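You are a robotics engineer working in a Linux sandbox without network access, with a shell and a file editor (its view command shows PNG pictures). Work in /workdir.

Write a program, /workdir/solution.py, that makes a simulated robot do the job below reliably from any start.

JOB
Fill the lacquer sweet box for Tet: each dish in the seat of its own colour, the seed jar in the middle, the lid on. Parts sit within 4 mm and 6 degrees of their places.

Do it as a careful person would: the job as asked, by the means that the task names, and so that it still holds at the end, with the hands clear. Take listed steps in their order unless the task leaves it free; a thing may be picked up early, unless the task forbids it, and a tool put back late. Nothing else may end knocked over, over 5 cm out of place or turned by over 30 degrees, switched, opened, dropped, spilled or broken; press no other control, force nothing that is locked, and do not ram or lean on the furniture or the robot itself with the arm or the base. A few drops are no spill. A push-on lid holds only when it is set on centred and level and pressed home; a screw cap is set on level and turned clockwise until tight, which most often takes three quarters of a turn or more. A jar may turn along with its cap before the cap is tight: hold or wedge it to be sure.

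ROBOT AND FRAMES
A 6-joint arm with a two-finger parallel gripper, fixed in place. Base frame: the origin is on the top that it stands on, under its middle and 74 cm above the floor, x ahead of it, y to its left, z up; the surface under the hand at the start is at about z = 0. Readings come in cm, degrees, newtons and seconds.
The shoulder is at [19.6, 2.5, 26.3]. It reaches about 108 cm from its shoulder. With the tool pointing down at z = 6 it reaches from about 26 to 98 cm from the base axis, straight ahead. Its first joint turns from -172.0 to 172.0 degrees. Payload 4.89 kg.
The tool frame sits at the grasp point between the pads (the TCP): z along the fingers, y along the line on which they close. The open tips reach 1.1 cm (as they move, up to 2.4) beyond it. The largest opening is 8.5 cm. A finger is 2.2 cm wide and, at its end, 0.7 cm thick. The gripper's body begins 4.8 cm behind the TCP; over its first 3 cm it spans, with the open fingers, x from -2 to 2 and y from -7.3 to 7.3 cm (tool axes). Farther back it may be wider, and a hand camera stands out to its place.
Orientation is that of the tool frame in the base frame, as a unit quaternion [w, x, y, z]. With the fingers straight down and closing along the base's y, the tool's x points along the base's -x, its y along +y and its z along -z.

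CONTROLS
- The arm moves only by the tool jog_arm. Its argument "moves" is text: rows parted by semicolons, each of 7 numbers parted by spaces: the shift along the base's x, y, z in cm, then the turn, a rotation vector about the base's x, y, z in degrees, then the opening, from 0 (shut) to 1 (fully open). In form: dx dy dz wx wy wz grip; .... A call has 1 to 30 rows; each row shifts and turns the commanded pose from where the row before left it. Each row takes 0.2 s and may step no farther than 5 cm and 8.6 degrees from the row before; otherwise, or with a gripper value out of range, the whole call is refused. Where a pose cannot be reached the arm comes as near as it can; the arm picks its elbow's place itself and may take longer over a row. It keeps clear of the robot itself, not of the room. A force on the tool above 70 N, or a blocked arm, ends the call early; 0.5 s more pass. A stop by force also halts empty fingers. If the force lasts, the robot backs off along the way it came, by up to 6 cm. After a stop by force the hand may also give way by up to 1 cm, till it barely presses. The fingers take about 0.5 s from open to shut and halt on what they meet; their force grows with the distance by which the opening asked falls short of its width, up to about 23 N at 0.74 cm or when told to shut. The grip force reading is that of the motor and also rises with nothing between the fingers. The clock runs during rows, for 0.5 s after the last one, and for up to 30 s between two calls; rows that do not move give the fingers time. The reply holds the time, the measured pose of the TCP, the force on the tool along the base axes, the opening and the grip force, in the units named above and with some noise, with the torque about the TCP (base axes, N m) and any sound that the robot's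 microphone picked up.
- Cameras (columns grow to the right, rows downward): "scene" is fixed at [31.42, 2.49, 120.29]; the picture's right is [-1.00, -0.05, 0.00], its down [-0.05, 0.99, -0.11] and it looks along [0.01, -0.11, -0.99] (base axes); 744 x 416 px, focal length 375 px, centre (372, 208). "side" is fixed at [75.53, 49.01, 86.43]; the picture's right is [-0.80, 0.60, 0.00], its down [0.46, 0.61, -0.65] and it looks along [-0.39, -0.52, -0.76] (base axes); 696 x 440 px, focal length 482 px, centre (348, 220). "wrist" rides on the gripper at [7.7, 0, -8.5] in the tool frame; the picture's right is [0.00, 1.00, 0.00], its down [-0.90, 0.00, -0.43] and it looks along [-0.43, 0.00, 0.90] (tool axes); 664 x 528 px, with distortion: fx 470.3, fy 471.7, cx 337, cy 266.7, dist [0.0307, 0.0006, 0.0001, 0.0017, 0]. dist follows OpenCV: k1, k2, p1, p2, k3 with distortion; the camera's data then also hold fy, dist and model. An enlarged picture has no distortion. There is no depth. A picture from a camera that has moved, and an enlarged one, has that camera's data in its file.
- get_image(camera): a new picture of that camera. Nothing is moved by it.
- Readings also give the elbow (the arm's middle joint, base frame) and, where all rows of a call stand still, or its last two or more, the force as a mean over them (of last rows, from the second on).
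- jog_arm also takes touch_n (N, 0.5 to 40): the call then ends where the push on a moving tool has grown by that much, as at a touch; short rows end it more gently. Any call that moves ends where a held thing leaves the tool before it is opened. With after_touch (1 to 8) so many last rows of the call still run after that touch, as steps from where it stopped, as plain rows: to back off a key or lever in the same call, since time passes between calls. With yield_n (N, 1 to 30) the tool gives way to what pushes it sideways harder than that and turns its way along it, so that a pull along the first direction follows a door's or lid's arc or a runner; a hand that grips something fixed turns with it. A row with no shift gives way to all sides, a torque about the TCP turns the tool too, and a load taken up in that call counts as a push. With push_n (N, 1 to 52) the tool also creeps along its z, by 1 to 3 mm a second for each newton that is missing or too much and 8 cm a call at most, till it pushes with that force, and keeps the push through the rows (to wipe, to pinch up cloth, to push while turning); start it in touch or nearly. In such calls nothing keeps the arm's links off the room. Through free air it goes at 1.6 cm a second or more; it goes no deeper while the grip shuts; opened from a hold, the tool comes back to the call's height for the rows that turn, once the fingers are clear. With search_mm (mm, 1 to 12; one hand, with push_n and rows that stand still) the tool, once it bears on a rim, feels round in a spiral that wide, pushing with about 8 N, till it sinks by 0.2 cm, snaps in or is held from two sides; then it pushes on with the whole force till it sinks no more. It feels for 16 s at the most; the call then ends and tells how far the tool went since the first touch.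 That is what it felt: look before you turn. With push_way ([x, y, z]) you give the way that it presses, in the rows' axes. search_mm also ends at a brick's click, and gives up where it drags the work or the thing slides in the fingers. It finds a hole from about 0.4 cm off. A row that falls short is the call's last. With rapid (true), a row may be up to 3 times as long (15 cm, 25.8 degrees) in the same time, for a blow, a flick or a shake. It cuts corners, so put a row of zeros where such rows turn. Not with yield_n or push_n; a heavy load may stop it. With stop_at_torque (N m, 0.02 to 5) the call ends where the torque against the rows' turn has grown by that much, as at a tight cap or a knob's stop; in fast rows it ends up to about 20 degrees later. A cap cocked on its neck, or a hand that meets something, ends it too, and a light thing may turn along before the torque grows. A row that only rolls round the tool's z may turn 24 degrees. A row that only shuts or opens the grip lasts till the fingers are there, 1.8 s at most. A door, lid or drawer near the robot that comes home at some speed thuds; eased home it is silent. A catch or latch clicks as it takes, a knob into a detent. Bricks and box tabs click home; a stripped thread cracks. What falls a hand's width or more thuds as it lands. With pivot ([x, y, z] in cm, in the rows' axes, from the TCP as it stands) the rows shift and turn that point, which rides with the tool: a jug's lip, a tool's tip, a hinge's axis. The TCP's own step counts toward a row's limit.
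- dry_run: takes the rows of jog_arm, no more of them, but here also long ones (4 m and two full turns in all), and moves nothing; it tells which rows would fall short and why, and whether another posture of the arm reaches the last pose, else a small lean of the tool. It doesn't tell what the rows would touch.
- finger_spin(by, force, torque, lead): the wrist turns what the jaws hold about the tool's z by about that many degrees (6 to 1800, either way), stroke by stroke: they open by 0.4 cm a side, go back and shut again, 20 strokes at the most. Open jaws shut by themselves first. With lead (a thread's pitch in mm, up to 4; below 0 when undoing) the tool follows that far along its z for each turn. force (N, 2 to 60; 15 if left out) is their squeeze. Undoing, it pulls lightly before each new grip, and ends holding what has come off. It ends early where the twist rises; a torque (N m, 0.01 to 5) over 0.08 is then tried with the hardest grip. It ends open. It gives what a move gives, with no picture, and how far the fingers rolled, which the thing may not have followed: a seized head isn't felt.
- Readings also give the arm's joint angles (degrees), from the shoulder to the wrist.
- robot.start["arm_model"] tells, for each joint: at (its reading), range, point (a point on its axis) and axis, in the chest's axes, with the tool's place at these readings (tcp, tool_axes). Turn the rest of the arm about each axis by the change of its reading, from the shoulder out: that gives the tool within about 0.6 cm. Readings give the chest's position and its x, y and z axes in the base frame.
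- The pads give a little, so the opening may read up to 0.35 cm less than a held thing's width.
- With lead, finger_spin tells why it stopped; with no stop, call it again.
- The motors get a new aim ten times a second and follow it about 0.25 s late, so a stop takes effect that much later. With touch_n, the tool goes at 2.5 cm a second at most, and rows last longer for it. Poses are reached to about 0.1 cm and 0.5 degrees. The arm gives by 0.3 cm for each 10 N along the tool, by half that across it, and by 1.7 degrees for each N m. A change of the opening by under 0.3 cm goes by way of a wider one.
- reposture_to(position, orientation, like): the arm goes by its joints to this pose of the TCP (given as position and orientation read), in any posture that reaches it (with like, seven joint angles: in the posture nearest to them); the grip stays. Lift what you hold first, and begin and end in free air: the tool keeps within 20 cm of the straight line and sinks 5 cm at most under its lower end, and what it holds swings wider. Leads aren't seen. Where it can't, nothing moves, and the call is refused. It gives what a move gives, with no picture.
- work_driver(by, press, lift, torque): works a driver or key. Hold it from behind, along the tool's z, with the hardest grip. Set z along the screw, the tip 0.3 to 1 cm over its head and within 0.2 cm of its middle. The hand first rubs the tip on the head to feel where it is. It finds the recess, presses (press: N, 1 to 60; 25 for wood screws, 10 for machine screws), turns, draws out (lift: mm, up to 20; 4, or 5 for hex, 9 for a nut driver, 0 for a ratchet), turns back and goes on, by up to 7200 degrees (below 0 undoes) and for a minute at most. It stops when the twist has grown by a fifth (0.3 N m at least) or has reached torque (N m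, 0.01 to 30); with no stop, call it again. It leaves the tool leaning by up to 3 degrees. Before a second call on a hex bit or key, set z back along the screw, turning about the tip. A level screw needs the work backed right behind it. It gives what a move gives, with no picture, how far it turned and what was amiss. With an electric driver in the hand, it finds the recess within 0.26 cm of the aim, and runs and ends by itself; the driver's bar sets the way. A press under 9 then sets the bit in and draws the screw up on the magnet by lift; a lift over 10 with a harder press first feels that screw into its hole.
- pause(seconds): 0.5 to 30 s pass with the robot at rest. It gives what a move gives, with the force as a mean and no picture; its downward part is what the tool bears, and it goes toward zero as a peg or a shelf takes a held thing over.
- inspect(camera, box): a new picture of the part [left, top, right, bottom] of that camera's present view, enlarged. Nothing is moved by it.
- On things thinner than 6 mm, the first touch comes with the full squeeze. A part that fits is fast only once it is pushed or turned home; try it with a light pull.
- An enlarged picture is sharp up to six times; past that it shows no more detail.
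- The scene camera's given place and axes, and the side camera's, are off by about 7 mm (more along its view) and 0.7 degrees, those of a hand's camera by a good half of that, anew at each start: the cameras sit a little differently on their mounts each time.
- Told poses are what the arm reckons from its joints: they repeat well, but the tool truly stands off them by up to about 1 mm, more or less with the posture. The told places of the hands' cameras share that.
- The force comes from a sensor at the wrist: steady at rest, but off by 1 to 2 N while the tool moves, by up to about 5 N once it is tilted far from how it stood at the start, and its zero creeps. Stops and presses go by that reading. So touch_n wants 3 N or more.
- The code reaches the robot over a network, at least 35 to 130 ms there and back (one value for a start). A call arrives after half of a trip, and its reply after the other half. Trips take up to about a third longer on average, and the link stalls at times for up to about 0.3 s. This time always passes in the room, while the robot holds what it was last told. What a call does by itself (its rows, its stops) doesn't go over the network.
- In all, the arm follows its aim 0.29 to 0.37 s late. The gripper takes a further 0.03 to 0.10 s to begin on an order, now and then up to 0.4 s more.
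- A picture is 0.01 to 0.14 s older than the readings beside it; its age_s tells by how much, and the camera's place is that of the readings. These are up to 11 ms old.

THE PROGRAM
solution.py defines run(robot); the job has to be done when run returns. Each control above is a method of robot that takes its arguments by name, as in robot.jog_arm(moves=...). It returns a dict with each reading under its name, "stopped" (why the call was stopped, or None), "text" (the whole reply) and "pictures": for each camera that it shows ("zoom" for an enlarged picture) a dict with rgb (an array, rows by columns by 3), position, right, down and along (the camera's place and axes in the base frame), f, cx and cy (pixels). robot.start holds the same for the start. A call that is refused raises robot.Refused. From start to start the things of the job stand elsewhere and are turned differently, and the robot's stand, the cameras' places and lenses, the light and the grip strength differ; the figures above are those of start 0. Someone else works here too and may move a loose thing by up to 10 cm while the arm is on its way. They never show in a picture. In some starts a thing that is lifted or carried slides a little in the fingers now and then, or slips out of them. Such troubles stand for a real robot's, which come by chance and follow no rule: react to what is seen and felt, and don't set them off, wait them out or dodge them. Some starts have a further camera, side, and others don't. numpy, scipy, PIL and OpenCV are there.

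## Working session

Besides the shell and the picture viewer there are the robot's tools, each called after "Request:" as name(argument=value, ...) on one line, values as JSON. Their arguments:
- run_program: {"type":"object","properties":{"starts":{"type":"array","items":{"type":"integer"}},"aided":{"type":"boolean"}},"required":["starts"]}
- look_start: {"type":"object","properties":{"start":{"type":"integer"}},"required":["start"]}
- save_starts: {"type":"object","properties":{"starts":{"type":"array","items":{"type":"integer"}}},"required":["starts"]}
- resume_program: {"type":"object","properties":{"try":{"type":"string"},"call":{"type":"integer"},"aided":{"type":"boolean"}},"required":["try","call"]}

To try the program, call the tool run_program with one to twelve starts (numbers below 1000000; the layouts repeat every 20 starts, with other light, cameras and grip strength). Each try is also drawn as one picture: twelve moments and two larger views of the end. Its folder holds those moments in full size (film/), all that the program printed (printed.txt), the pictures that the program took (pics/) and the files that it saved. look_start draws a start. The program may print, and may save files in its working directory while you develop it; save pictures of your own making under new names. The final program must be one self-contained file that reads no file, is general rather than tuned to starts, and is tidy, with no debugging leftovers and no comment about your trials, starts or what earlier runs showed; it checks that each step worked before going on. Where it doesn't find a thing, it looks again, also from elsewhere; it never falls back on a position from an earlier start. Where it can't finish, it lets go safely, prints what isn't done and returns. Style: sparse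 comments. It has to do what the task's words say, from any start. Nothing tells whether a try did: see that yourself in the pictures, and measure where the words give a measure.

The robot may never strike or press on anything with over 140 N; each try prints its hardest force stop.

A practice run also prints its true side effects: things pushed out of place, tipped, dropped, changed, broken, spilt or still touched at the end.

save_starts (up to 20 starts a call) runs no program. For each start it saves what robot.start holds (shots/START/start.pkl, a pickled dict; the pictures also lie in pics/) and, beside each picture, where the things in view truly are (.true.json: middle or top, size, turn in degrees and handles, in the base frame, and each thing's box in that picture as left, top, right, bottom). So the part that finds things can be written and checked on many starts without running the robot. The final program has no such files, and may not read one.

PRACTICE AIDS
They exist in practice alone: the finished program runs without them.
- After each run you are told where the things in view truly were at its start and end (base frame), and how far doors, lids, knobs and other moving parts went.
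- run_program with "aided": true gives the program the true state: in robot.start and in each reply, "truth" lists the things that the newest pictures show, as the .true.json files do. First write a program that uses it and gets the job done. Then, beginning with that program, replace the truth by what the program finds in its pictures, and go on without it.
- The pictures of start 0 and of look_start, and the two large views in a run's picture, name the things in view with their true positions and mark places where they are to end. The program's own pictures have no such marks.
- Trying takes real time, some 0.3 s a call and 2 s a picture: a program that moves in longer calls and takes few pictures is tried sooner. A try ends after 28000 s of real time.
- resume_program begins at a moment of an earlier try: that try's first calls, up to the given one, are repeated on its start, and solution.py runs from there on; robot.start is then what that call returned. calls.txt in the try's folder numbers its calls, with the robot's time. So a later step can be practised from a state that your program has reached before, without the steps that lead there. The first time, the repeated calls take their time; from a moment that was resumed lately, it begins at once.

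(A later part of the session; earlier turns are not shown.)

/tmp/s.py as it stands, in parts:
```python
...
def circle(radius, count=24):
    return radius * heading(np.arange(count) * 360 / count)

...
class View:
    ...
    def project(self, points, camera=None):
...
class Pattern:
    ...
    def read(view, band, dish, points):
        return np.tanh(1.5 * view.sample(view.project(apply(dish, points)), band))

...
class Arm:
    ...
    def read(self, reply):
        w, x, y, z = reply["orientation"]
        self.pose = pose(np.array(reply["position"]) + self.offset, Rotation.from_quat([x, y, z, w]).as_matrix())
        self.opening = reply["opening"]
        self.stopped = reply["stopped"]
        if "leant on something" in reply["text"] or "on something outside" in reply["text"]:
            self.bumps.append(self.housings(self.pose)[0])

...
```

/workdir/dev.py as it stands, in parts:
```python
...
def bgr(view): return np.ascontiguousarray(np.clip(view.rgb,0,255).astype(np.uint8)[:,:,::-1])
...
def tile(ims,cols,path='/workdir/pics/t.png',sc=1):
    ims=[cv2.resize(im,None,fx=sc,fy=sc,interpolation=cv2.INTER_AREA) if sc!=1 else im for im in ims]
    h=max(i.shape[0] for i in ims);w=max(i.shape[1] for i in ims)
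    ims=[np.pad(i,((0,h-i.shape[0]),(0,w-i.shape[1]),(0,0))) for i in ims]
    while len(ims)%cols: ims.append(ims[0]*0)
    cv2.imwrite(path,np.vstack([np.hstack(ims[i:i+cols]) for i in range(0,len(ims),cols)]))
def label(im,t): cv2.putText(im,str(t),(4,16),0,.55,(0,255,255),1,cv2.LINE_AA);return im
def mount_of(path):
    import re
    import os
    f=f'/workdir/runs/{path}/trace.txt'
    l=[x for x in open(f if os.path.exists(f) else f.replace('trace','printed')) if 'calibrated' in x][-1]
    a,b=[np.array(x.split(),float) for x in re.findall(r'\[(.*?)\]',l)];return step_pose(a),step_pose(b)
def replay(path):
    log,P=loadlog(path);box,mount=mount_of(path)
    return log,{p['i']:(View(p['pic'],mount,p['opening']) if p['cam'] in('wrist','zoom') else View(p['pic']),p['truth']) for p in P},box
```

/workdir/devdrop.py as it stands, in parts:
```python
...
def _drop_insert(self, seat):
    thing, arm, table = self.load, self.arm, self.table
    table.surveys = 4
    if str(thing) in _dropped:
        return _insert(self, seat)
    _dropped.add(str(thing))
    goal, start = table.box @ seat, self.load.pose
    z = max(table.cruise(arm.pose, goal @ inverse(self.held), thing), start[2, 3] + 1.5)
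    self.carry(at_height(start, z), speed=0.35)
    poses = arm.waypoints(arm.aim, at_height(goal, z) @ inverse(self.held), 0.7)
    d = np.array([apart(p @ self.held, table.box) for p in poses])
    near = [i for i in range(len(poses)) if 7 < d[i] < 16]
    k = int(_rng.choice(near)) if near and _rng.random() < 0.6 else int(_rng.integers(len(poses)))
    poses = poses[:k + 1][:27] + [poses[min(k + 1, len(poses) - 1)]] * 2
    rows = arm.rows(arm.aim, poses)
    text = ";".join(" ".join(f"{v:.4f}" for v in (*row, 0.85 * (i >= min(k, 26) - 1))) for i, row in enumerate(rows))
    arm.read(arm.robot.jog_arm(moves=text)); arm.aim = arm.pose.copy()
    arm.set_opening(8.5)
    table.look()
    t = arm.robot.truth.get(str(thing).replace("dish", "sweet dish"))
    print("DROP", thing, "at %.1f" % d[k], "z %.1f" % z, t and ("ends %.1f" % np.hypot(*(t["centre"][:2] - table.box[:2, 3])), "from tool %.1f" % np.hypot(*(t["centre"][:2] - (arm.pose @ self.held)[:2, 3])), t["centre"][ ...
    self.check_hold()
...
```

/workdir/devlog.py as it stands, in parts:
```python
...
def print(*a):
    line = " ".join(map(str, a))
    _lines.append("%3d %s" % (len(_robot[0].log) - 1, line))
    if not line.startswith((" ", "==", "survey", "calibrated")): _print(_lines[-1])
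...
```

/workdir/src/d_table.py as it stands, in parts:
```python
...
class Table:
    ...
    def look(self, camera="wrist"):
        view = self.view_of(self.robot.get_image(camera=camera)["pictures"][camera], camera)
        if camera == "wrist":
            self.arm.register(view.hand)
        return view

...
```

Request:
run_program(starts=[0,1,2,4,6,7,8,9,10,12,13,16], aided=true)

```text
start 0: the program ran to its end; ended at 791 s after 370 calls; force stops 0; side effects: none; picture: runs/039_start0/film.png
truly, at the start (base frame, cm): lacquer sweet box middle [33.0, -8.0, 1.6], turned 90.0 degrees; blue sweet dish middle [56.5, -59.2, 1.8], turned -116.0 degrees; red sweet dish middle [48.7, -44.9, 1.8], turned -127.0 degrees; white sweet dish middle [52.7, -23.8, 1.8], turned -98.0 degrees; green sweet dish middle [19.8, -32.0, 2.6], turned -14.0 degrees; pink sweet dish middle [17.5, -50.0, 2.6], turned -2.0 degrees; yellow sweet dish middle [32.0, -30.8, 2.6], turned 108.0 degrees; seed jar middle [51.8, 11.6, 2.8], turned 96.0 degrees; lacquer lid middle [31.6, 26.6, 5.4], turned 89.0 degrees; racket charging dock middle [7.0, -64.0, 30.1], turned -180.0 degrees; bamboo board middle [27.5, -40.8, 0.6], turned 85.0 degrees
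truly, at the end (base frame, cm): lacquer sweet box middle [33.0, -8.0, 1.6], turned 90.0 degrees; blue sweet dish middle [26.7, -8.1, 3.4], turned -90.0 degrees; red sweet dish middle [39.3, -8.1, 3.4], turned 90.0 degrees; white sweet dish middle [36.1, -2.5, 3.4], turned 150.0 degrees; green sweet dish middle [24.6, -19.4, 2.9], turned 3.0 degrees; pink sweet dish middle [30.2, -22.0, 2.8], turned 80.0 degrees; yellow sweet dish middle [37.3, -24.1, 2.7], turned -127.0 degrees; seed jar middle [51.8, 11.6, 2.8], turned 96.0 degrees; lacquer lid middle [31.6, 26.6, 5.4], turned 89.0 degrees; bamboo board middle [27.5, -40.8, 0.6], turned 85.0 degrees; bamboo board middle [30.4, 23.1, 0.6], turned 89.0 degrees
truly, parts that move: racket key slides from 0 (shut) to 2 (open) mm: -0 at the start, -0 to -0 on the way, -0 at the end
 95 DROP blue dish at 8.6 z 6.5 ('ends 15.4', 'from tool 9.1', 1.8, 'tilt', 0, [0.0, 3.6])
 95 the blue dish slipped from the fingers
149 DROP green dish at 12.3 z 6.5 ('ends 14.0', 'from tool 6.5', 2.9, 'tilt', 154, [-1.2, 7.0])
149 the green dish slipped from the fingers
186 DROP pink dish at 14.2 z 6.5 ('ends 14.2', 'from tool 2.3', 2.8, 'tilt', 94, [0.0, 5.5])
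186 the pink dish slipped from the fingers
212 DROP yellow dish at 7.4 z 6.5 ('ends 16.6', 'from tool 12.6', 2.7, 'tilt', 158, [-1.0, 6.4])
212 the yellow dish slipped from the fingers
226 the yellow dish is not where it was
236 STUDY white dish 1 [0.   0.69 0.02 0.   0.   0.5 ] clear 36.6
238 STUDY red dish 1 [1.63 0.   0.   0.   0.13 0.5 ] clear 25.4
240 STUDY yellow dish 2 [0.   0.93 0.02 0.   0.   0.5 ] clear 29.1
249 the yellow dish is not where it was
266 STUDY white dish 3 [0.01 0.73 0.02 0.   0.   0.75] clear 35.5
268 STUDY white dish 4 [0.02 0.88 0.02 0.   0.   0.75] clear 27.9
286 DROP red dish at 8.2 z 6.5 ('ends 7.7', 'from tool 1.1', 4.7, 'tilt', 13, [2.0, 7.3])
286 the red dish slipped from the fingers
370 Not in place: green dish, pink dish, white dish, jar, lid
real 950 s cpu 87 s

start 1: the program ran to its end; ended at 805 s after 399 calls; force stops 0; side effects: none; picture: runs/039_start1/film.png
truly, at the start (base frame, cm): lacquer sweet box middle [33.0, -8.0, 1.6], turned 90.0 degrees; blue sweet dish middle [51.5, -49.1, 1.8], turned 168.0 degrees; red sweet dish middle [52.2, -38.6, 1.8], turned 178.0 degrees; white sweet dish middle [55.0, -23.3, 1.8], turned 110.0 degrees; green sweet dish middle [21.2, -53.4, 2.6], turned -129.0 degrees; pink sweet dish middle [18.0, -39.8, 2.6], turned -163.0 degrees; yellow sweet dish middle [28.2, -33.0, 2.6], turned -92.0 degrees; seed jar middle [48.1, -1.0, 2.8], turned 8.0 degrees; lacquer lid middle [31.3, 27.0, 5.4], turned 83.0 degrees; bamboo board middle [29.7, 23.6, 0.6], turned 83.0 degrees
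truly, at the end (base frame, cm): lacquer sweet box middle [33.0, -8.0, 1.6], turned 90.0 degrees; blue sweet dish middle [45.4, -29.7, 2.9], turned -152.0 degrees; red sweet dish middle [39.3, -7.9, 3.4], turned 90.0 degrees; white sweet dish middle [29.8, -13.4, 3.4], turned -30.0 degrees; green sweet dish middle [29.9, -2.6, 3.4], turned -150.0 degrees; pink sweet dish middle [54.5, -14.1, 1.8], turned -150.0 degrees; yellow sweet dish middle [36.1, -2.5, 3.4], turned 150.0 degrees; seed jar middle [48.1, -1.0, 2.8], turned 8.0 degrees; lacquer lid middle [31.3, 27.0, 5.4], turned 83.0 degrees; bamboo board middle [29.7, 23.6, 0.6], turned 83.0 degrees; bamboo board middle [27.4, -43.5, 0.6], turned 88.0 degrees
truly, parts that move: racket key slides from 0 (shut) to 2 (open) mm: -0 at the start, -0 to -0 on the way, -0 at the end
 70 DROP blue dish at 25.7 z 6.8 ('ends 25.1', 'from tool 1.9', 2.9, 'tilt', 69, [-0.2, 6.1])
 70 the blue dish slipped from the fingers
111 the green dish is not where it was
132 DROP green dish at 12.5 z 6.9 ('ends 16.4', 'from tool 6.4', 1.8, 'tilt', 0, [0.0, 3.6])
132 the green dish slipped from the fingers
211 DROP pink dish at 7.4 z 6.9 ('ends 22.5', 'from tool 19.6', 1.8, 'tilt', 180, [0.0, 3.6])
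211 the pink dish slipped from the fingers
238 DROP yellow dish at 15.5 z 6.9 ('ends 17.3', 'from tool 4.1', 2.7, 'tilt', 11, [-0.1, 5.5])
238 the yellow dish slipped from the fingers
292 STUDY blue dish 1 [0.02 0.01 0.01 0.28 0.13 0.5 ] clear 34.7
294 STUDY white dish 1 [0.27 0.   0.   0.   0.3  0.5 ] clear 36.6
296 STUDY pink dish 2 [0.27 0.   0.   0.02 0.3  0.5 ] clear 29.6
298 STUDY white dish 2 [0.02 0.01 0.01 0.28 0.13 0.5 ] clear 30.6
300 STUDY pink dish 3 [0.27 0.   0.   0.02 0.3  0.5 ] clear 35.9
302 STUDY white dish 3 [0.02 0.01 0.01 0.28 0.13 0.5 ] clear 36.3
304 STUDY pink dish 4 [0.37 0.   0.   0.02 0.46 0.5 ] clear 29.7
306 STUDY white dish 4 [0.02 0.01 0.01 0.28 0.13 0.5 ] clear 30.1
324 DROP red dish at 13.0 z 6.9 ('ends 15.8', 'from tool 4.8', 1.8, 'tilt', 0, [0.0, 3.6])
324 the red dish slipped from the fingers
399 Not in place: blue dish, white dish, jar, lid
real 961 s cpu 83 s

start 2: the program ran to its end; ended at 934 s after 468 calls; force stops 0; side effects: none; picture: runs/039_start2/film.png
truly, at the start (base frame, cm): lacquer sweet box middle [35.4, -7.9, 1.6], turned 11.0 degrees; blue sweet dish middle [34.0, -50.9, 2.6], turned 94.0 degrees; red sweet dish middle [46.4, -35.9, 1.8], turned 82.0 degrees; white sweet dish middle [32.4, -29.9, 2.6], turned 94.0 degrees; green sweet dish middle [24.1, -53.0, 2.6], turned 152.0 degrees; pink sweet dish middle [24.7, -41.0, 2.6], turned 94.0 degrees; yellow sweet dish middle [18.5, -31.1, 2.6], turned 169.0 degrees; seed jar middle [47.7, 12.3, 2.8], turned -162.0 degrees; lacquer lid middle [27.2, 27.0, 5.4], turned 90.0 degrees; bamboo board middle [24.2, -41.0, 0.6], turned 94.0 degrees
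truly, at the end (base frame, cm): lacquer sweet box middle [35.4, -7.9, 1.6], turned 11.0 degrees; blue sweet dish middle [34.3, -1.8, 3.4], turned -169.0 degrees; red sweet dish middle [36.6, -14.1, 3.4], turned 12.0 degrees; white sweet dish middle [30.7, -11.9, 3.4], turned -49.0 degrees; green sweet dish middle [40.0, -3.7, 3.4], turned 131.0 degrees; pink sweet dish middle [29.5, -6.0, 3.4], turned -109.0 degrees; yellow sweet dish middle [41.3, -9.9, 3.4], turned 72.0 degrees; seed jar middle [47.7, 12.3, 2.8], turned -162.0 degrees; lacquer lid middle [27.2, 27.0, 5.4], turned 90.0 degrees; bamboo board middle [26.0, 23.5, 0.6], turned 90.0 degrees; bamboo board middle [24.2, -41.0, 0.6], turned 94.0 degrees
 41 STUDY red dish 1 [1.21 0.   0.   0.   0.13 0.5 ] clear 36.4
 70 DROP pink dish at 4.6 z 6.5 ('ends 6.6', 'from tool 3.4', 4.1, 'tilt', 9, [1.5, 6.8])
 70 the pink dish slipped from the fingers
149 DROP white dish at 8.6 z 6.5 ('ends 9.8', 'from tool 2.2', 5.0, 'tilt', 0, [3.2, 6.8])
149 the white dish slipped from the fingers
262 DROP blue dish at 17.8 z 6.8 ('ends 17.3', 'from tool 0.2', 1.8, 'tilt', 0, [0.0, 3.6])
262 the blue dish slipped from the fingers
312 DROP red dish at 14.3 z 6.5 ('ends 14.7', 'from tool 2.4', 1.8, 'tilt', 0, [0.0, 3.6])
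312 the red dish slipped from the fingers
327 the red dish is not where it was
377 DROP green dish at 15.0 z 6.8 ('ends 20.9', 'from tool 9.7', 1.8, 'tilt', 0, [0.0, 3.6])
377 the green dish slipped from the fingers
427 row 28 steps farther than a row can; nothing moved
467 Not in place: jar, lid
real 1087 s cpu 88 s

start 4: the program ran to its end; ended at 714 s after 334 calls; force stops 0; side effects: none; picture: runs/039_start4/film.png
truly, at the start (base frame, cm): lacquer sweet box middle [33.0, -8.0, 1.6], turned 90.0 degrees; blue sweet dish middle [50.4, -32.3, 1.8], turned -5.0 degrees; red sweet dish middle [49.3, -42.5, 1.8], turned 102.0 degrees; white sweet dish middle [21.7, -30.0, 2.6], turned -6.0 degrees; green sweet dish middle [23.2, -51.3, 2.6], turned 122.0 degrees; pink sweet dish middle [34.0, -39.4, 2.6], turned -171.0 degrees; yellow sweet dish middle [31.2, -29.1, 2.6], turned -92.0 degrees; seed jar middle [18.5, 19.5, 3.6], turned 138.0 degrees; lacquer lid middle [39.3, 27.6, 5.4], turned -10.0 degrees; bamboo board middle [27.3, 25.0, 0.6], turned 78.0 degrees
truly, at the end (base frame, cm): lacquer sweet box middle [33.0, -8.0, 1.6], turned 90.0 degrees; blue sweet dish middle [26.8, -8.1, 3.4], turned -90.0 degrees; red sweet dish middle [49.2, -17.2, 2.7], turned 101.0 degrees; white sweet dish middle [36.1, -2.5, 3.4], turned 150.0 degrees; green sweet dish middle [50.6, -4.9, 2.7], turned -46.0 degrees; pink sweet dish middle [42.3, -18.4, 1.8], turned 27.0 degrees; yellow sweet dish middle [32.3, -10.4, 4.2], turned -149.0 degrees; seed jar middle [18.5, 19.5, 3.6], turned 138.0 degrees; lacquer lid middle [39.3, 27.6, 5.4], turned -10.0 degrees; bamboo board middle [30.3, -39.6, 0.6], turned 88.0 degrees; bamboo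 board middle [27.3, 25.0, 0.6], turned 78.0 degrees
truly, parts that move: racket key slides from 0 (shut) to 2 (open) mm: -0 at the start, -0 to -0 on the way, -0 at the end
 94 DROP blue dish at 11.1 z 6.5 ('ends 18.4', 'from tool 9.8', 1.8, 'tilt', 0, [0.0, 3.6])
 94 the blue dish slipped from the fingers
183 DROP green dish at 9.2 z 6.5 ('ends 17.7', 'from tool 6.1', 2.7, 'tilt', 90, [0.0, 5.3])
183 the green dish slipped from the fingers
209 DROP pink dish at 15.2 z 6.5 ('ends 15.0', 'from tool 4.0', 3.9, 'tilt', 97, [-1.7, 9.5])
209 the pink dish slipped from the fingers
252 DROP yellow dish at 8.4 z 6.5 ('ends 2.6', 'from tool 6.5', 4.2, 'tilt', 180, [2.4, 6.0])
252 the yellow dish slipped from the fingers
262 STUDY white dish 1 [0.13 0.41 0.   0.   0.   0.5 ] clear 32.6
264 STUDY white dish 2 [0.14 0.47 0.02 0.   0.   0.5 ] clear 27.1
266 STUDY white dish 3 [0.14 0.48 0.02 0.   0.   0.5 ] clear 30.3
268 STUDY white dish 4 [0.17 0.53 0.02 0.   0.   0.5 ] clear 33.3
286 DROP red dish at 11.9 z 6.5 ('ends 18.5', 'from tool 8.9', 2.7, 'tilt', 90, [0.0, 5.3])
286 the red dish slipped from the fingers
334 Not in place: red dish, green dish, pink dish, white dish, jar, lid
real 897 s cpu 100 s

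start 6: the program ran to its end; ended at 1180 s after 674 calls; force stops 0; side effects: none; picture: runs/039_start6/film.png
truly, at the start (base frame, cm): lacquer sweet box middle [32.2, -19.8, 1.6], turned 95.0 degrees; blue sweet dish middle [34.0, -63.8, 2.6], turned 4.0 degrees; red sweet dish middle [37.1, -51.7, 2.6], turned -82.0 degrees; white sweet dish middle [17.9, -47.5, 2.6], turned 95.0 degrees; green sweet dish middle [19.2, -61.1, 2.6], turned 166.0 degrees; pink sweet dish middle [28.7, -53.0, 2.6], turned 98.0 degrees; yellow sweet dish middle [51.1, -48.4, 1.8], turned -36.0 degrees; seed jar middle [52.9, -4.0, 2.8], turned 128.0 degrees; lacquer lid middle [34.1, 19.7, 5.4], turned 104.0 degrees
truly, at the end (base frame, cm): lacquer sweet box middle [32.2, -19.8, 1.6], turned 95.0 degrees; blue sweet dish middle [34.9, -60.6, 3.5], turned 4.0 degrees; red sweet dish middle [44.6, -29.1, 2.7], turned 49.0 degrees; white sweet dish middle [17.9, -47.3, 2.6], turned 97.0 degrees; green sweet dish middle [28.5, -14.6, 3.4], turned -145.0 degrees; pink sweet dish middle [31.5, -19.1, 4.2], turned 33.0 degrees; yellow sweet dish middle [50.2, -30.9, 1.8], turned -130.0 degrees; seed jar middle [52.9, -4.0, 2.8], turned 128.0 degrees; lacquer lid middle [34.1, 19.7, 5.4], turned 104.0 degrees; bamboo board middle [28.2, -53.1, 0.6], turned 98.0 degrees; bamboo board middle [28.1, 16.4, 0.6], turned 88.0 degrees
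truly, parts that move: racket key slides from 0 (shut) to 2 (open) mm: -0 at the start, -0 to -0 on the way, -0 at the end
 71 DROP green dish at 42.4 z 6.5 ('ends 43.7', 'from tool 3.5', 2.6, 'tilt', 0, [0.8, 4.4])
 71 the green dish slipped from the fingers
134 DROP blue dish at 33.0 z 6.5 ('ends 41.1', 'from tool 10.8', 3.5, 'tilt', 90, [0.8, 6.1])
134 the blue dish slipped from the fingers
181 DROP yellow dish at 9.7 z 6.7 ('ends 21.2', 'from tool 13.4', 1.8, 'tilt', 180, [0.0, 3.6])
181 the yellow dish slipped from the fingers
191 STUDY white dish 1 [0.   0.19 0.   0.   0.   0.5 ] clear 26.1
193 STUDY white dish 2 [0.01 0.35 0.01 0.   0.   0.5 ] clear 30.3
195 STUDY white dish 3 [0.01 0.35 0.01 0.   0.   0.5 ] clear 25.5
197 STUDY white dish 4 [0.01 0.43 0.02 0.   0.   0.5 ] clear 28.7
215 DROP pink dish at 6.3 z 6.5 ('ends 3.4', 'from tool 2.9', 5.1, 'tilt', 90, [2.4, 7.7])
215 the pink dish slipped from the fingers
241 DROP red dish at 10.5 z 6.5 ('ends 15.7', 'from tool 5.9', 2.7, 'tilt', 90, [0.0, 5.3])
241 the red dish slipped from the fingers
293 something is in the way of the yellow dish
346 something is in the way of the yellow dish
399 something is in the way of the yellow dish
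452 something is in the way of the yellow dish
505 something is in the way of the yellow dish
558 something is in the way of the yellow dish
611 something is in the way of the yellow dish
664 something is in the way of the yellow dish
674 Not in place: red dish, yellow dish, blue dish, pink dish, white dish, jar, lid
real 1409 s cpu 90 s

start 7: the program ran to its end; ended at 802 s after 409 calls; force stops 0; side effects: none; picture: runs/039_start7/film.png
truly, at the start (base frame, cm): lacquer sweet box middle [32.4, -8.8, 1.6], turned 87.0 degrees; blue sweet dish middle [51.6, -40.0, 1.8], turned -22.0 degrees; red sweet dish middle [47.8, -52.3, 2.1], turned -13.0 degrees; white sweet dish middle [43.7, -27.2, 2.6], turned 14.0 degrees; green sweet dish middle [27.8, -52.3, 2.6], turned -147.0 degrees; pink sweet dish middle [31.5, -39.5, 2.6], turned 90.0 degrees; yellow sweet dish middle [21.6, -31.6, 2.6], turned -161.0 degrees; seed jar middle [59.6, 3.1, 2.8], turned 110.0 degrees; lacquer lid middle [29.3, 27.0, 5.4], turned 86.0 degrees
truly, at the end (base frame, cm): lacquer sweet box middle [32.4, -8.8, 1.6], turned 87.0 degrees; blue sweet dish middle [49.7, -18.9, 2.7], turned 34.0 degrees; red sweet dish middle [47.5, -11.9, 2.7], turned 76.0 degrees; white sweet dish middle [35.3, -14.4, 3.4], turned 27.0 degrees; green sweet dish middle [29.6, -3.2, 3.4], turned -153.0 degrees; pink sweet dish middle [29.1, -14.0, 3.4], turned -33.0 degrees; yellow sweet dish middle [35.7, -3.4, 3.4], turned 147.0 degrees; seed jar middle [59.6, 3.1, 2.8], turned 110.0 degrees; lacquer lid middle [29.3, 27.0, 5.4], turned 86.0 degrees; bamboo board middle [31.0, -39.5, 0.6], turned 90.0 degrees; bamboo board middle [27.8, 23.6, 0.6], turned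 86.0 degrees
truly, parts that move: racket key slides from 0 (shut) to 2 (open) mm: -0 at the start, -0 to -0 on the way, -0 at the end
 94 DROP blue dish at 11.3 z 6.6 ('ends 20.1', 'from tool 9.5', 2.7, 'tilt', 90, [0.0, 5.3])
 94 the blue dish slipped from the fingers
131 DROP green dish at 12.2 z 6.5 ('ends 17.5', 'from tool 7.8', 2.9, 'tilt', 5, [0.6, 5.1])
131 the green dish slipped from the fingers
205 DROP pink dish at 29.6 z 6.5 ('ends 30.9', 'from tool 2.6', 2.6, 'tilt', 0, [0.8, 4.4])
205 the pink dish slipped from the fingers
255 DROP yellow dish at 17.5 z 6.5 ('ends 23.1', 'from tool 9.0', 2.6, 'tilt', 0, [0.8, 4.4])
255 the yellow dish slipped from the fingers
301 DROP white dish at 11.2 z 6.5 ('ends 15.8', 'from tool 7.1', 2.5, 'tilt', 17, [-0.3, 5.3])
301 the white dish slipped from the fingers
324 the white dish would not stand well there
328 the white dish would not stand well there
400 DROP red dish at 9.5 z 6.8 ('ends 15.5', 'from tool 7.1', 2.7, 'tilt', 90, [0.0, 5.3])
400 the red dish slipped from the fingers
409 Not in place: red dish, blue dish, jar, lid
real 949 s cpu 79 s

start 8: the program ran to its end; ended at 742 s after 359 calls; force stops 0; side effects: none; picture: runs/039_start8/film.png
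truly, at the start (base frame, cm): lacquer sweet box middle [41.4, -7.5, 1.6], turned -170.0 degrees; blue sweet dish middle [50.4, -50.8, 1.8], turned -38.0 degrees; red sweet dish middle [36.1, -31.5, 2.6], turned 4.0 degrees; white sweet dish middle [52.4, -36.3, 1.8], turned 117.0 degrees; green sweet dish middle [26.5, -50.5, 2.6], turned -99.0 degrees; pink sweet dish middle [28.1, -40.1, 2.6], turned 81.0 degrees; yellow sweet dish middle [19.4, -32.7, 2.6], turned -109.0 degrees; seed jar middle [47.1, 12.6, 2.8], turned 148.0 degrees; lacquer lid middle [29.4, 27.1, 5.4], turned 86.0 degrees; racket charging dock middle [7.0, -64.0, 30.1], turned -180.0 degrees; bamboo board middle [27.6, -40.0, 0.6], turned 81.0 degrees; mosquito racket middle [7.0, -64.0, 50.9], turned 180.0 degrees
truly, at the end (base frame, cm): lacquer sweet box middle [41.4, -7.5, 1.6], turned -170.0 degrees; blue sweet dish middle [52.7, -20.1, 2.9], turned -83.0 degrees; red sweet dish middle [40.3, -1.4, 3.4], turned -170.0 degrees; white sweet dish middle [52.8, -26.6, 2.9], turned 177.0 degrees; green sweet dish middle [42.6, -21.3, 2.5], turned 14.0 degrees; pink sweet dish middle [28.1, -40.1, 2.6], turned 81.0 degrees; yellow sweet dish middle [21.3, -40.0, 2.6], turned -109.0 degrees; seed jar middle [47.1, 12.6, 2.8], turned 148.0 degrees; lacquer lid middle [29.4, 27.1, 5.4], turned 86.0 degrees; bamboo board middle [28.9, 25.2, 0.6], turned 91.0 degrees; bamboo board middle [27.6, -40.1, 0.6], turned 81.0 degrees
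truly, parts that move: racket key slides from 0 (shut) to 2 (open) mm: -0 at the start, -0 to -0 on the way, -0 at the end
 54 the yellow dish is not where it was
 68 the fingers did not get down to the yellow dish
 83 the fingers did not get down to the yellow dish
 99 the fingers did not get down to the yellow dish
114 the fingers did not get down to the yellow dish
130 the fingers did not get down to the yellow dish
145 the fingers did not get down to the yellow dish
161 the fingers did not get down to the yellow dish
192 DROP green dish at 15.0 z 6.5 ('ends 13.3', 'from tool 4.8', 2.6, 'tilt', 162, [0.0, 5.1])
192 the green dish slipped from the fingers
219 DROP red dish at 8.5 z 6.7 ('ends 6.1', 'from tool 2.0', 4.6, 'tilt', 15, [1.5, 7.7])
219 the red dish slipped from the fingers
302 DROP blue dish at 8.7 z 6.5 ('ends 15.6', 'from tool 9.8', 2.9, 'tilt', 90, [-2.6, 8.4])
302 the blue dish slipped from the fingers
318 the blue dish is not where it was
345 DROP white dish at 12.1 z 6.7 ('ends 22.1', 'from tool 14.5', 2.9, 'tilt', 90, [-2.6, 8.4])
345 the white dish slipped from the fingers
359 Not in place: yellow dish, green dish, blue dish, pink dish, white dish, jar, lid
real 920 s cpu 95 s

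start 9: the program ran to its end; ended at 814 s after 394 calls; force stops 0; side effects: none; picture: runs/039_start9/film.png
truly, at the start (base frame, cm): lacquer sweet box middle [28.3, 17.3, 1.6], turned 134.0 degrees; blue sweet dish middle [60.2, -4.9, 2.6], turned 152.0 degrees; red sweet dish middle [63.8, 5.6, 1.8], turned 129.0 degrees; white sweet dish middle [55.6, 19.3, 1.8], turned -104.0 degrees; green sweet dish middle [79.6, -2.6, 1.8], turned -17.0 degrees; pink sweet dish middle [52.5, -17.8, 2.6], turned 54.0 degrees; yellow sweet dish middle [39.4, -9.4, 2.6], turned -79.0 degrees; seed jar middle [38.9, 44.3, 2.8], turned 7.0 degrees; lacquer lid middle [3.7, 41.9, 5.4], turned 135.0 degrees; bamboo board middle [5.3, 38.5, 0.6], turned 135.0 degrees
truly, at the end (base frame, cm): lacquer sweet box middle [28.3, 17.3, 1.6], turned 134.0 degrees; blue sweet dish middle [23.8, 12.9, 3.4], turned -46.0 degrees; red sweet dish middle [43.8, 23.7, 2.7], turned 141.0 degrees; white sweet dish middle [34.3, 15.6, 3.4], turned 74.0 degrees; green sweet dish middle [22.3, 19.0, 3.4], turned -105.0 degrees; pink sweet dish middle [42.6, 1.2, 3.5], turned 27.0 degrees; yellow sweet dish middle [40.2, 7.6, 3.8], turned -99.0 degrees; seed jar middle [38.9, 44.3, 2.8], turned 7.0 degrees; lacquer lid middle [3.7, 41.9, 5.4], turned 135.0 degrees; bamboo board middle [49.0, -6.1, 0.6], turned 138.0 degrees; bamboo board middle [5.3, 38.5, 0.6], turned 135.0 degrees
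truly, parts that move: racket key slides from 0 (shut) to 2 (open) mm: -0 at the start, -0 to -0 on the way, -0 at the end
 54 STUDY red dish 1 [0.92 0.   0.   0.   0.15 0.5 ] clear 26.0
 70 row 28 steps farther than a row can; nothing moved
128 DROP green dish at 10.0 z 6.5 ('ends 18.3', 'from tool 10.8', 1.8, 'tilt', 0, [0.0, 3.6])
128 the green dish slipped from the fingers
142 the green dish is not where it was
180 DROP pink dish at 11.6 z 6.5 ('ends 21.3', 'from tool 11.9', 3.5, 'tilt', 90, [0.8, 6.1])
180 the pink dish slipped from the fingers
207 DROP yellow dish at 8.2 z 6.5 ('ends 15.2', 'from tool 9.6', 3.8, 'tilt', 94, [0.8, 6.9])
207 the yellow dish slipped from the fingers
223 the yellow dish is not where it was
240 the yellow dish is not where it was
257 the yellow dish is not where it was
276 the yellow dish is not where it was
334 DROP white dish at 21.5 z 6.5 ('ends 24.8', 'from tool 4.7', 1.8, 'tilt', 0, [0.0, 3.6])
334 the white dish slipped from the fingers
384 DROP red dish at 9.8 z 6.5 ('ends 16.8', 'from tool 9.1', 2.7, 'tilt', 90, [0.0, 5.3])
384 the red dish slipped from the fingers
393 Not in place: red dish, yellow dish, pink dish, jar, lid
real 976 s cpu 106 s

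start 10: the program ran to its end; ended at 1221 s after 578 calls; force stops 0; side effects: none; picture: runs/039_start10/film.png
truly, at the start (base frame, cm): lacquer sweet box middle [33.0, -3.0, 1.6], turned 90.0 degrees; blue sweet dish middle [50.9, -30.6, 1.8], turned -14.0 degrees; red sweet dish middle [28.9, -41.1, 2.6], turned -35.0 degrees; white sweet dish middle [37.2, -29.5, 2.6], turned 77.0 degrees; green sweet dish middle [46.4, -46.3, 1.8], turned -131.0 degrees; pink sweet dish middle [16.8, -41.7, 2.6], turned 99.0 degrees; yellow sweet dish middle [22.2, -27.2, 2.6], turned 132.0 degrees; seed jar middle [49.2, 3.2, 2.8], turned 172.0 degrees; lacquer lid middle [34.1, 32.0, 5.4], turned 8.0 degrees; bamboo board middle [27.1, -35.7, 0.6], turned 81.0 degrees
truly, at the end (base frame, cm): lacquer sweet box middle [33.0, -3.0, 1.6], turned 90.0 degrees; blue sweet dish middle [26.7, -3.0, 3.4], turned -90.0 degrees; red sweet dish middle [47.0, -11.3, 2.7], turned 45.0 degrees; white sweet dish middle [36.1, -8.4, 3.4], turned 30.0 degrees; green sweet dish middle [29.9, 2.4, 3.4], turned -150.0 degrees; pink sweet dish middle [30.8, -17.0, 2.7], turned -11.0 degrees; yellow sweet dish middle [27.4, -22.2, 2.8], turned 154.0 degrees; seed jar middle [49.2, 3.2, 2.8], turned 172.0 degrees; lacquer lid middle [34.1, 32.0, 5.4], turned 8.0 degrees; bamboo board middle [31.0, 28.5, 0.6], turned 90.0 degrees; bamboo board middle [27.1, -35.7, 0.6], turned 81.0 degrees
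truly, parts that move: racket key slides from 0 (shut) to 2 (open) mm: -0 at the start, -0 to -0 on the way, -0 at the end
 92 DROP blue dish at 11.0 z 7.0 ('ends 19.1', 'from tool 9.4', 1.8, 'tilt', 0, [0.0, 3.6])
 92 the blue dish slipped from the fingers
146 DROP green dish at 13.5 z 7.0 ('ends 18.6', 'from tool 7.7', 1.8, 'tilt', 0, [0.0, 3.6])
146 the green dish slipped from the fingers
210 DROP pink dish at 8.4 z 6.5 ('ends 14.2', 'from tool 7.5', 2.7, 'tilt', 90, [0.0, 5.3])
210 the pink dish slipped from the fingers
236 DROP yellow dish at 13.7 z 7.0 ('ends 19.7', 'from tool 9.7', 2.8, 'tilt', 5, [0.7, 4.9])
236 the yellow dish slipped from the fingers
255 the fingers did not get down to the yellow dish
269 the fingers did not get down to the yellow dish
286 the fingers did not get down to the yellow dish
303 the fingers did not get down to the yellow dish
317 the fingers did not get down to the yellow dish
334 the fingers did not get down to the yellow dish
351 the fingers did not get down to the yellow dish
374 DROP white dish at 10.1 z 6.9 ('ends 13.9', 'from tool 5.8', 1.8, 'tilt', 0, [0.0, 3.6])
374 the white dish slipped from the fingers
408 the white dish is not where it was
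458 DROP red dish at 7.7 z 7.0 ('ends 16.3', 'from tool 10.0', 2.7, 'tilt', 90, [0.0, 5.3])
458 the red dish slipped from the fingers
474 the red dish is not where it was
489 the red dish is not where it was
506 the red dish is not where it was
521 the red dish is not where it was
538 the red dish is not where it was
556 the red dish is not where it was
573 the red dish is not where it was
578 Not in place: red dish, yellow dish, pink dish, jar, lid
real 1318 s cpu 154 s

start 12: the program ran to its end; ended at 625 s after 298 calls; force stops 0; side effects: none; picture: runs/039_start12/film.png
truly, at the start (base frame, cm): lacquer sweet box middle [33.0, -8.0, 1.6], turned 90.0 degrees; blue sweet dish middle [57.4, -49.3, 1.8], turned -179.0 degrees; red sweet dish middle [40.0, -39.5, 2.6], turned -90.0 degrees; white sweet dish middle [38.3, -30.2, 2.6], turned -2.0 degrees; green sweet dish middle [52.0, -26.1, 1.8], turned -134.0 degrees; pink sweet dish middle [26.3, -42.1, 2.6], turned -102.0 degrees; yellow sweet dish middle [25.1, -29.3, 2.6], turned -174.0 degrees; seed jar middle [54.8, 0.7, 2.8], turned -44.0 degrees; lacquer lid middle [29.7, 26.4, 5.4], turned 91.0 degrees; bamboo board middle [31.0, -39.5, 0.6], turned 90.0 degrees
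truly, at the end (base frame, cm): lacquer sweet box middle [33.0, -8.0, 1.6], turned 90.0 degrees; blue sweet dish middle [42.7, -20.0, 2.7], turned -162.0 degrees; red sweet dish middle [46.9, -26.8, 3.1], turned 6.0 degrees; white sweet dish middle [32.6, -21.8, 3.9], turned 82.0 degrees; green sweet dish middle [54.3, -1.9, 2.9], turned -90.0 degrees; pink sweet dish middle [53.8, -14.9, 1.8], turned -168.0 degrees; yellow sweet dish middle [36.1, -2.6, 3.4], turned 150.0 degrees; seed jar middle [55.0, 5.2, 2.8], turned -45.0 degrees; lacquer lid middle [29.7, 26.4, 5.4], turned 91.0 degrees; bamboo board middle [31.0, -39.5, 0.6], turned 90.0 degrees; bamboo board middle [28.6, 22.9, 0.6], turned 91.0 degrees
truly, parts that move: racket key slides from 0 (shut) to 2 (open) mm: -0 at the start, -0 to -0 on the way, -0 at the end
 67 DROP blue dish at 7.5 z 6.5 ('ends 15.8', 'from tool 10.8', 2.7, 'tilt', 90, [0.0, 5.3])
 67 the blue dish slipped from the fingers
 93 DROP green dish at 12.9 z 6.7 ('ends 20.1', 'from tool 10.0', 3.1, 'tilt', 55, [-2.4, 8.7])
 93 the green dish slipped from the fingers
110 the green dish is not where it was
173 DROP pink dish at 8.8 z 6.9 ('ends 22.0', 'from tool 16.5', 1.8, 'tilt', 180, [0.0, 3.6])
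173 the pink dish slipped from the fingers
199 DROP yellow dish at 15.0 z 6.7 ('ends 19.8', 'from tool 8.0', 2.6, 'tilt', 0, [0.8, 4.4])
199 the yellow dish slipped from the fingers
252 DROP white dish at 8.5 z 6.5 ('ends 13.9', 'from tool 8.7', 3.9, 'tilt', 92, [-1.6, 9.4])
252 the white dish slipped from the fingers
289 DROP red dish at 14.7 z 6.7 ('ends 23.5', 'from tool 9.8', 3.1, 'tilt', 91, [0.0, 6.3])
289 the red dish slipped from the fingers
298 Not in place: red dish, green dish, blue dish, pink dish, white dish, jar, lid
real 820 s cpu 87 s

start 13: the program ran to its end; ended at 830 s after 397 calls; force stops 0; side effects: none; picture: runs/039_start13/film.png
truly, at the start (base frame, cm): lacquer sweet box middle [39.8, -7.5, 1.6], turned 90.0 degrees; blue sweet dish middle [40.0, -50.0, 2.6], turned 90.0 degrees; red sweet dish middle [40.0, -39.5, 2.6], turned -90.0 degrees; white sweet dish middle [57.1, -18.0, 1.8], turned -8.0 degrees; green sweet dish middle [52.0, -44.3, 1.8], turned 48.0 degrees; pink sweet dish middle [25.3, -48.0, 2.6], turned -150.0 degrees; yellow sweet dish middle [25.8, -28.2, 2.6], turned 79.0 degrees; seed jar middle [56.5, 1.4, 2.8], turned -150.0 degrees; lacquer lid middle [32.7, 27.4, 5.4], turned 89.0 degrees; bamboo board middle [31.5, 23.9, 0.6], turned 89.0 degrees
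truly, at the end (base frame, cm): lacquer sweet box middle [39.8, -7.5, 1.6], turned 90.0 degrees; blue sweet dish middle [33.5, -7.5, 3.4], turned -90.0 degrees; red sweet dish middle [45.0, -18.6, 4.7], turned 8.0 degrees; white sweet dish middle [49.5, -19.0, 2.7], turned 35.0 degrees; green sweet dish middle [36.6, -2.1, 3.4], turned -150.0 degrees; pink sweet dish middle [36.6, -12.8, 3.4], turned -30.0 degrees; yellow sweet dish middle [42.8, -2.0, 3.4], turned 150.0 degrees; seed jar middle [56.5, 1.4, 2.8], turned -150.0 degrees; lacquer lid middle [32.7, 27.4, 5.4], turned 89.0 degrees; bamboo board middle [31.5, 23.9, 0.6], turned 89.0 degrees; bamboo board middle [31.0, -39.5, 0.6], turned 90.0 degrees
 68 DROP blue dish at 11.7 z 6.5 ('ends 15.0', 'from tool 4.1', 2.9, 'tilt', 15, [-0.1, 6.0])
 68 the blue dish slipped from the fingers
131 the green dish is not where it was
151 DROP green dish at 18.4 z 6.6 ('ends 21.9', 'from tool 6.9', 1.8, 'tilt', 0, [0.0, 3.6])
151 the green dish slipped from the fingers
200 DROP pink dish at 10.0 z 6.5 ('ends 13.6', 'from tool 5.0', 3.3, 'tilt', 20, [-0.2, 6.8])
200 the pink dish slipped from the fingers
271 DROP yellow dish at 5.5 z 6.7 ('ends 1.6', 'from tool 5.7', 4.2, 'tilt', 0, [2.4, 6.0])
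271 the yellow dish slipped from the fingers
345 DROP white dish at 6.9 z 6.6 ('ends 15.0', 'from tool 8.9', 2.7, 'tilt', 90, [0.0, 5.3])
345 the white dish slipped from the fingers
371 DROP red dish at 12.5 z 6.7 ('ends 12.2', 'from tool 2.7', 4.7, 'tilt', 64, [-0.6, 10.0])
371 the red dish slipped from the fingers
387 the red dish is not where it was
397 Not in place: red dish, white dish, jar, lid
real 1036 s cpu 96 s

start 16: the program ran to its end; ended at 854 s after 399 calls; force stops 0; side effects: none; picture: runs/039_start16/film.png
truly, at the start (base frame, cm): lacquer sweet box middle [33.0, -8.0, 1.6], turned 90.0 degrees; blue sweet dish middle [53.2, -54.7, 1.8], turned 10.0 degrees; red sweet dish middle [40.0, -39.5, 2.6], turned -90.0 degrees; white sweet dish middle [23.4, -32.7, 2.6], turned 76.0 degrees; green sweet dish middle [28.7, -48.5, 2.6], turned -80.0 degrees; pink sweet dish middle [49.7, -38.7, 1.8], turned 37.0 degrees; yellow sweet dish middle [48.7, -25.2, 1.9], turned -168.0 degrees; seed jar middle [49.2, -1.9, 2.8], turned -71.0 degrees; lacquer lid middle [32.2, 26.0, 5.4], turned 91.0 degrees; bamboo board middle [31.0, 22.5, 0.6], turned 91.0 degrees
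truly, at the end (base frame, cm): lacquer sweet box middle [33.0, -8.0, 1.6], turned 90.0 degrees; blue sweet dish middle [26.8, -8.1, 3.4], turned -90.0 degrees; red sweet dish middle [39.2, -8.0, 3.4], turned 90.0 degrees; white sweet dish middle [30.0, -21.1, 3.8], turned 55.0 degrees; green sweet dish middle [38.0, -19.6, 3.1], turned -110.0 degrees; pink sweet dish middle [39.3, -27.9, 3.5], turned 7.0 degrees; yellow sweet dish middle [36.1, -2.5, 3.4], turned 150.0 degrees; seed jar middle [49.2, -1.9, 2.8], turned -71.0 degrees; lacquer lid middle [32.2, 26.0, 5.4], turned 91.0 degrees; bamboo board middle [31.0, -39.5, 0.6], turned 90.0 degrees; bamboo board middle [31.0, 22.5, 0.6], turned 91.0 degrees
truly, parts that move: racket key slides from 0 (shut) to 2 (open) mm: -0 at the start, -0 to -0 on the way, -0 at the end
 52 STUDY pink dish 1 [0.23 0.   0.   0.   0.55 0.5 ] clear 28.5
 95 DROP blue dish at 11.1 z 6.8 ('ends 18.6', 'from tool 9.9', 1.8, 'tilt', 0, [0.0, 3.6])
 95 the blue dish slipped from the fingers
159 DROP green dish at 7.4 z 6.8 ('ends 12.8', 'from tool 8.6', 3.1, 'tilt', 41, [-1.9, 8.0])
159 the green dish slipped from the fingers
185 DROP pink dish at 10.6 z 6.5 ('ends 21.0', 'from tool 12.6', 3.5, 'tilt', 90, [0.8, 6.1])
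185 the pink dish slipped from the fingers
236 DROP yellow dish at 11.8 z 6.8 ('ends 16.8', 'from tool 8.8', 1.8, 'tilt', 0, [0.0, 3.6])
236 the yellow dish slipped from the fingers
289 DROP white dish at 8.2 z 6.7 ('ends 13.6', 'from tool 9.2', 3.8, 'tilt', 96, [-1.8, 9.4])
289 the white dish slipped from the fingers
318 DROP red dish at 24.9 z 6.8 ('ends 26.7', 'from tool 3.1', 2.6, 'tilt', 0, [0.8, 4.4])
318 the red dish slipped from the fingers
366 the white dish is not where it was
389 the fingers did not get down to the white dish
399 Not in place: green dish, pink dish, white dish, jar, lid
real 1069 s cpu 121 s
```

```bash
cd /workdir && cat > t80.py <<'P'
from dev import *
import re
cases=[]
for run in sorted(glob.glob('runs/039_*')):
    name=run.split('/')[1]
    log,V,box=replay(name)
    tr=open(run+'/trace.txt').read().split('\n')
    drops=[(int(l.split()[0]),l.split()[2]) for l in tr if ' DROP ' in l]
    hunts=[int(l.split()[0]) for l in tr if ' hunt ' in l]
    for k,(i,col) in enumerate(drops):
        nxt=drops[k+1][0] if k+1<len(drops) else 9999
        h=[x for x in hunts if i<x<min(nxt,i+25)]
        end=h[0] if h else i+8
        idx=[j for j in V if i<=j<=end and log[j][0]=='get_image' and log[j][1]['camera']=='wrist']
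        T=V[idx[-1]][1]
        t=T[col+' sweet dish']
        cases.append(dict(run=name,i=i,col=col,hunt=bool(h),idx=idx,views=[V[j][0] for j in idx],truth=T,t=t,box=box))
        print(len(cases)-1,name,i,col,bool(h),idx,t['centre'],t['tilt'],t['foot_top_z'])
for c in cases:
    for v in c['views']: v.rgb=v.rgb.astype(np.float16)
pickle.dump(cases,open('tumble.pkl','wb'))
P
python3 t80.py; ls -la tumble.pkl; nproc; free -g
```

```text
0 039_start0 95 blue True [95, 97, 99, 101, 103] [47.5, -13.3, 1.8] 0 [0.0, 3.6]
1 039_start0 149 green True [149, 151, 153, 155, 157] [25.3, -19.7, 2.9] 154 [-1.2, 7.0]
2 039_start0 186 pink True [186, 188, 190, 192, 194] [30.2, -22.0, 2.8] 94 [0.0, 5.5]
3 039_start0 212 yellow True [212, 214, 216, 218, 220] [37.3, -24.1, 2.7] 158 [-1.0, 6.4]
4 039_start0 286 red True [286, 288, 290, 292, 294] [40.4, -10.2, 4.7] 13 [2.0, 7.3]
5 039_start1 70 blue True [70, 72, 74, 77, 81, 85, 87, 89] [45.4, -29.7, 2.9] 69 [-0.2, 6.1]
6 039_start1 132 green True [132, 134, 136, 138, 140] [36.8, -23.8, 1.8] 0 [0.0, 3.6]
7 039_start1 211 pink True [211, 213, 215, 217, 219] [54.5, -14.1, 1.8] 180 [0.0, 3.6]
8 039_start1 238 yellow False [238, 240, 242] [32.2, -25.2, 2.7] 11 [-0.1, 5.5]
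9 039_start1 324 red True [324, 326, 328, 330, 332] [46.0, -16.8, 1.8] 0 [0.0, 3.6]
10 039_start10 92 blue True [92, 94, 96, 98, 100] [51.7, -6.2, 1.8] 0 [0.0, 3.6]
11 039_start10 146 green True [146, 148, 150, 152, 154] [46.4, -15.9, 1.8] 0 [0.0, 3.6]
12 039_start10 210 pink True [210, 212, 214, 216, 218] [30.7, -17.3, 2.7] 90 [0.0, 5.3]
13 039_start10 236 yellow True [236, 238, 240, 242, 244] [27.5, -22.1, 2.8] 5 [0.7, 4.9]
14 039_start10 374 white True [374, 376, 378, 380, 382] [39.3, -15.5, 1.8] 0 [0.0, 3.6]
15 039_start10 458 red True [458, 460, 462, 464, 466] [47.0, -11.3, 2.7] 90 [0.0, 5.3]
16 039_start12 67 blue True [67, 69, 71, 73, 75] [42.8, -20.3, 2.7] 90 [0.0, 5.3]
17 039_start12 93 green True [93, 95, 97, 99, 101] [50.8, -17.3, 3.1] 55 [-2.4, 8.7]
18 039_start12 173 pink True [173, 175, 177, 179, 181] [53.8, -14.9, 1.8] 180 [0.0, 3.6]
19 039_start12 199 yellow True [199, 201, 203, 205, 207] [27.6, -26.9, 2.6] 0 [0.8, 4.4]
20 039_start12 252 white True [252, 254, 256, 258, 260] [32.6, -21.8, 3.9] 92 [-1.6, 9.4]
21 039_start12 289 red True [289, 291, 293, 295, 297] [46.9, -26.8, 3.1] 91 [0.0, 6.3]
22 039_start13 68 blue True [68, 70, 72, 74, 76] [41.7, -22.4, 2.9] 15 [-0.1, 6.0]
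23 039_start13 151 green False [151, 153, 155, 159] [48.7, -27.6, 1.8] 0 [0.0, 3.6]
24 039_start13 200 pink True [200, 202, 204, 206, 208] [36.3, -20.7, 3.3] 20 [-0.2, 6.8]
25 039_start13 271 yellow True [271, 273, 275, 277, 279] [41.5, -7.6, 4.2] 0 [2.4, 6.0]
26 039_start13 345 white True [345, 347, 349, 351, 353] [49.3, -19.0, 2.7] 90 [0.0, 5.3]
27 039_start13 371 red True [371, 373, 375, 377, 379] [45.0, -18.6, 4.7] 64 [-0.6, 10.0]
28 039_start16 95 blue True [95, 97, 99, 101, 103] [50.5, -14.0, 1.8] 0 [0.0, 3.6]
29 039_start16 159 green True [159, 161, 163, 165, 167] [37.5, -19.9, 3.1] 41 [-1.9, 8.0]
30 039_start16 185 pink True [185, 187, 189, 191, 193] [39.3, -27.9, 3.5] 90 [0.8, 6.1]
31 039_start16 236 yellow True [236, 238, 240, 242, 244] [49.4, -11.4, 1.8] 0 [0.0, 3.6]
32 039_start16 289 white True [289, 291, 293, 295, 297] [30.0, -21.1, 3.8] 96 [-1.8, 9.4]
33 039_start16 318 red False [318, 320, 322, 324] [42.1, -33.0, 2.6] 0 [0.8, 4.4]
34 039_start2 70 pink True [70, 72, 74, 76, 78] [32.4, -13.6, 4.1] 9 [1.5, 6.8]
35 039_start2 149 white True [149, 151, 153, 155, 157] [32.3, -17.1, 5.0] 0 [3.2, 6.8]
36 039_start2 262 blue False [262, 264, 266, 270] [52.5, -10.4, 1.8] 0 [0.0, 3.6]
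37 039_start2 312 red True [312, 314, 316, 318, 320] [40.1, -21.7, 1.8] 0 [0.0, 3.6]
38 039_start2 377 green True [377, 379, 381, 383, 385] [40.4, -28.0, 1.8] 0 [0.0, 3.6]
39 039_start4 94 blue True [94, 96, 98, 100, 102] [50.4, -14.4, 1.8] 0 [0.0, 3.6]
40 039_start4 183 green True [183, 185, 187, 189, 191] [50.6, -4.9, 2.7] 90 [0.0, 5.3]
41 039_start4 209 pink True [209, 211, 213, 217, 220, 224, 226, 228] [42.3, -18.4, 1.8] 180 [0.0, 3.6]
42 039_start4 252 yellow True [252, 254, 256, 258, 260] [32.3, -10.4, 4.2] 180 [2.4, 6.0]
43 039_start4 286 red True [286, 288, 290, 292, 294] [49.2, -17.2, 2.7] 90 [0.0, 5.3]
44 039_start6 71 green False [71, 73, 75, 77] [19.1, -61.4, 2.6] 0 [0.8, 4.4]
45 039_start6 134 blue True [134, 136, 138, 140, 144, 149, 151, 153] [34.9, -60.6, 3.5] 90 [0.8, 6.1]
46 039_start6 181 yellow True [181, 183, 185, 187, 189] [50.1, -30.8, 1.8] 180 [0.0, 3.6]
47 039_start6 215 pink True [215, 217, 219, 221, 223] [30.5, -22.6, 5.1] 90 [2.4, 7.7]
48 039_start6 241 red True [241, 243, 245, 247, 249] [44.6, -29.1, 2.7] 90 [0.0, 5.3]
49 039_start7 94 blue True [94, 96, 98, 100, 102] [49.6, -18.9, 2.7] 90 [0.0, 5.3]
50 039_start7 131 green True [131, 133, 135, 137, 139] [37.9, -25.2, 2.9] 5 [0.6, 5.1]
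51 039_start7 205 pink False [205, 207, 209] [31.4, -39.5, 2.6] 0 [0.8, 4.4]
52 039_start7 255 yellow False [255, 257, 259, 263] [23.8, -30.0, 2.6] 0 [0.8, 4.4]
53 039_start7 301 white True [301, 303, 305, 307, 309] [41.8, -21.1, 2.5] 17 [-0.3, 5.3]
54 039_start7 400 red True [400, 402, 404, 406, 408] [47.5, -11.9, 2.7] 90 [0.0, 5.3]
55 039_start8 192 green True [192, 194, 196, 198, 200] [42.8, -21.0, 2.6] 162 [0.0, 5.1]
56 039_start8 219 red True [219, 221, 223, 225, 227] [40.4, -13.8, 4.6] 15 [1.5, 7.7]
57 039_start8 302 blue True [302, 304, 306, 308, 310] [51.3, -19.8, 2.9] 90 [-2.6, 8.4]
58 039_start8 345 white True [345, 347, 349, 351, 353] [52.8, -26.6, 2.9] 90 [-2.6, 8.4]
59 039_start9 128 green True [128, 130, 132, 134, 136] [45.7, 23.0, 1.8] 0 [0.0, 3.6]
60 039_start9 180 pink True [180, 182, 184, 186, 188] [42.6, 1.3, 3.5] 90 [0.8, 6.1]
61 039_start9 207 yellow True [207, 209, 211, 213, 215] [40.2, 7.6, 3.8] 94 [0.8, 6.9]
62 039_start9 334 white False [334, 336, 338, 342] [53.2, 16.6, 1.8] 0 [0.0, 3.6]
63 039_start9 384 red True [384, 386, 388, 390, 392] [43.8, 23.7, 2.7] 90 [0.0, 5.3]
-rw-r--r-- 1 agent agent 671547724 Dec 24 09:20 tumble.pkl
2
               total        used        free      shared  buff/cache   available
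Mem:               3           0           2           0           1           3
Swap:              0           0           0
```

```bash
cd /workdir && cat > t81.py <<'P'
from dev import *
import os
cases=pickle.load(open('tumble.pkl','rb'))
os.makedirs('tumble',exist_ok=True)
for k,c in enumerate(cases): pickle.dump(c,open(f'tumble/{k}.pkl','wb'))
os.remove('tumble.pkl')
P
python3 t81.py; cat >> dev.py <<'P'
def case(k):
    c=pickle.load(open(f'/workdir/tumble/{k}.pkl','rb'))
    for v in c['views']: v.rgb=v.rgb.astype(np.float32)
    return c
P
cat > t82.py <<'P'
from dev import *
ims=[]
for k in map(int,sys.argv[1:]):
    c=case(k)
    for v in c['views'][-3:]:
        im=bgr(v);p=v.project(np.array(c['t']['centre'],float)).astype(int)
        cv2.circle(im,tuple(p.tolist()),4,(255,0,255),-1)
        ims.append(label(im,f"{k} {c['col']} {c['t']['tilt']}"))
tile(ims,3,sc=0.7)
P
python3 t82.py 1 12 20 54
```

```text
(no output)
```

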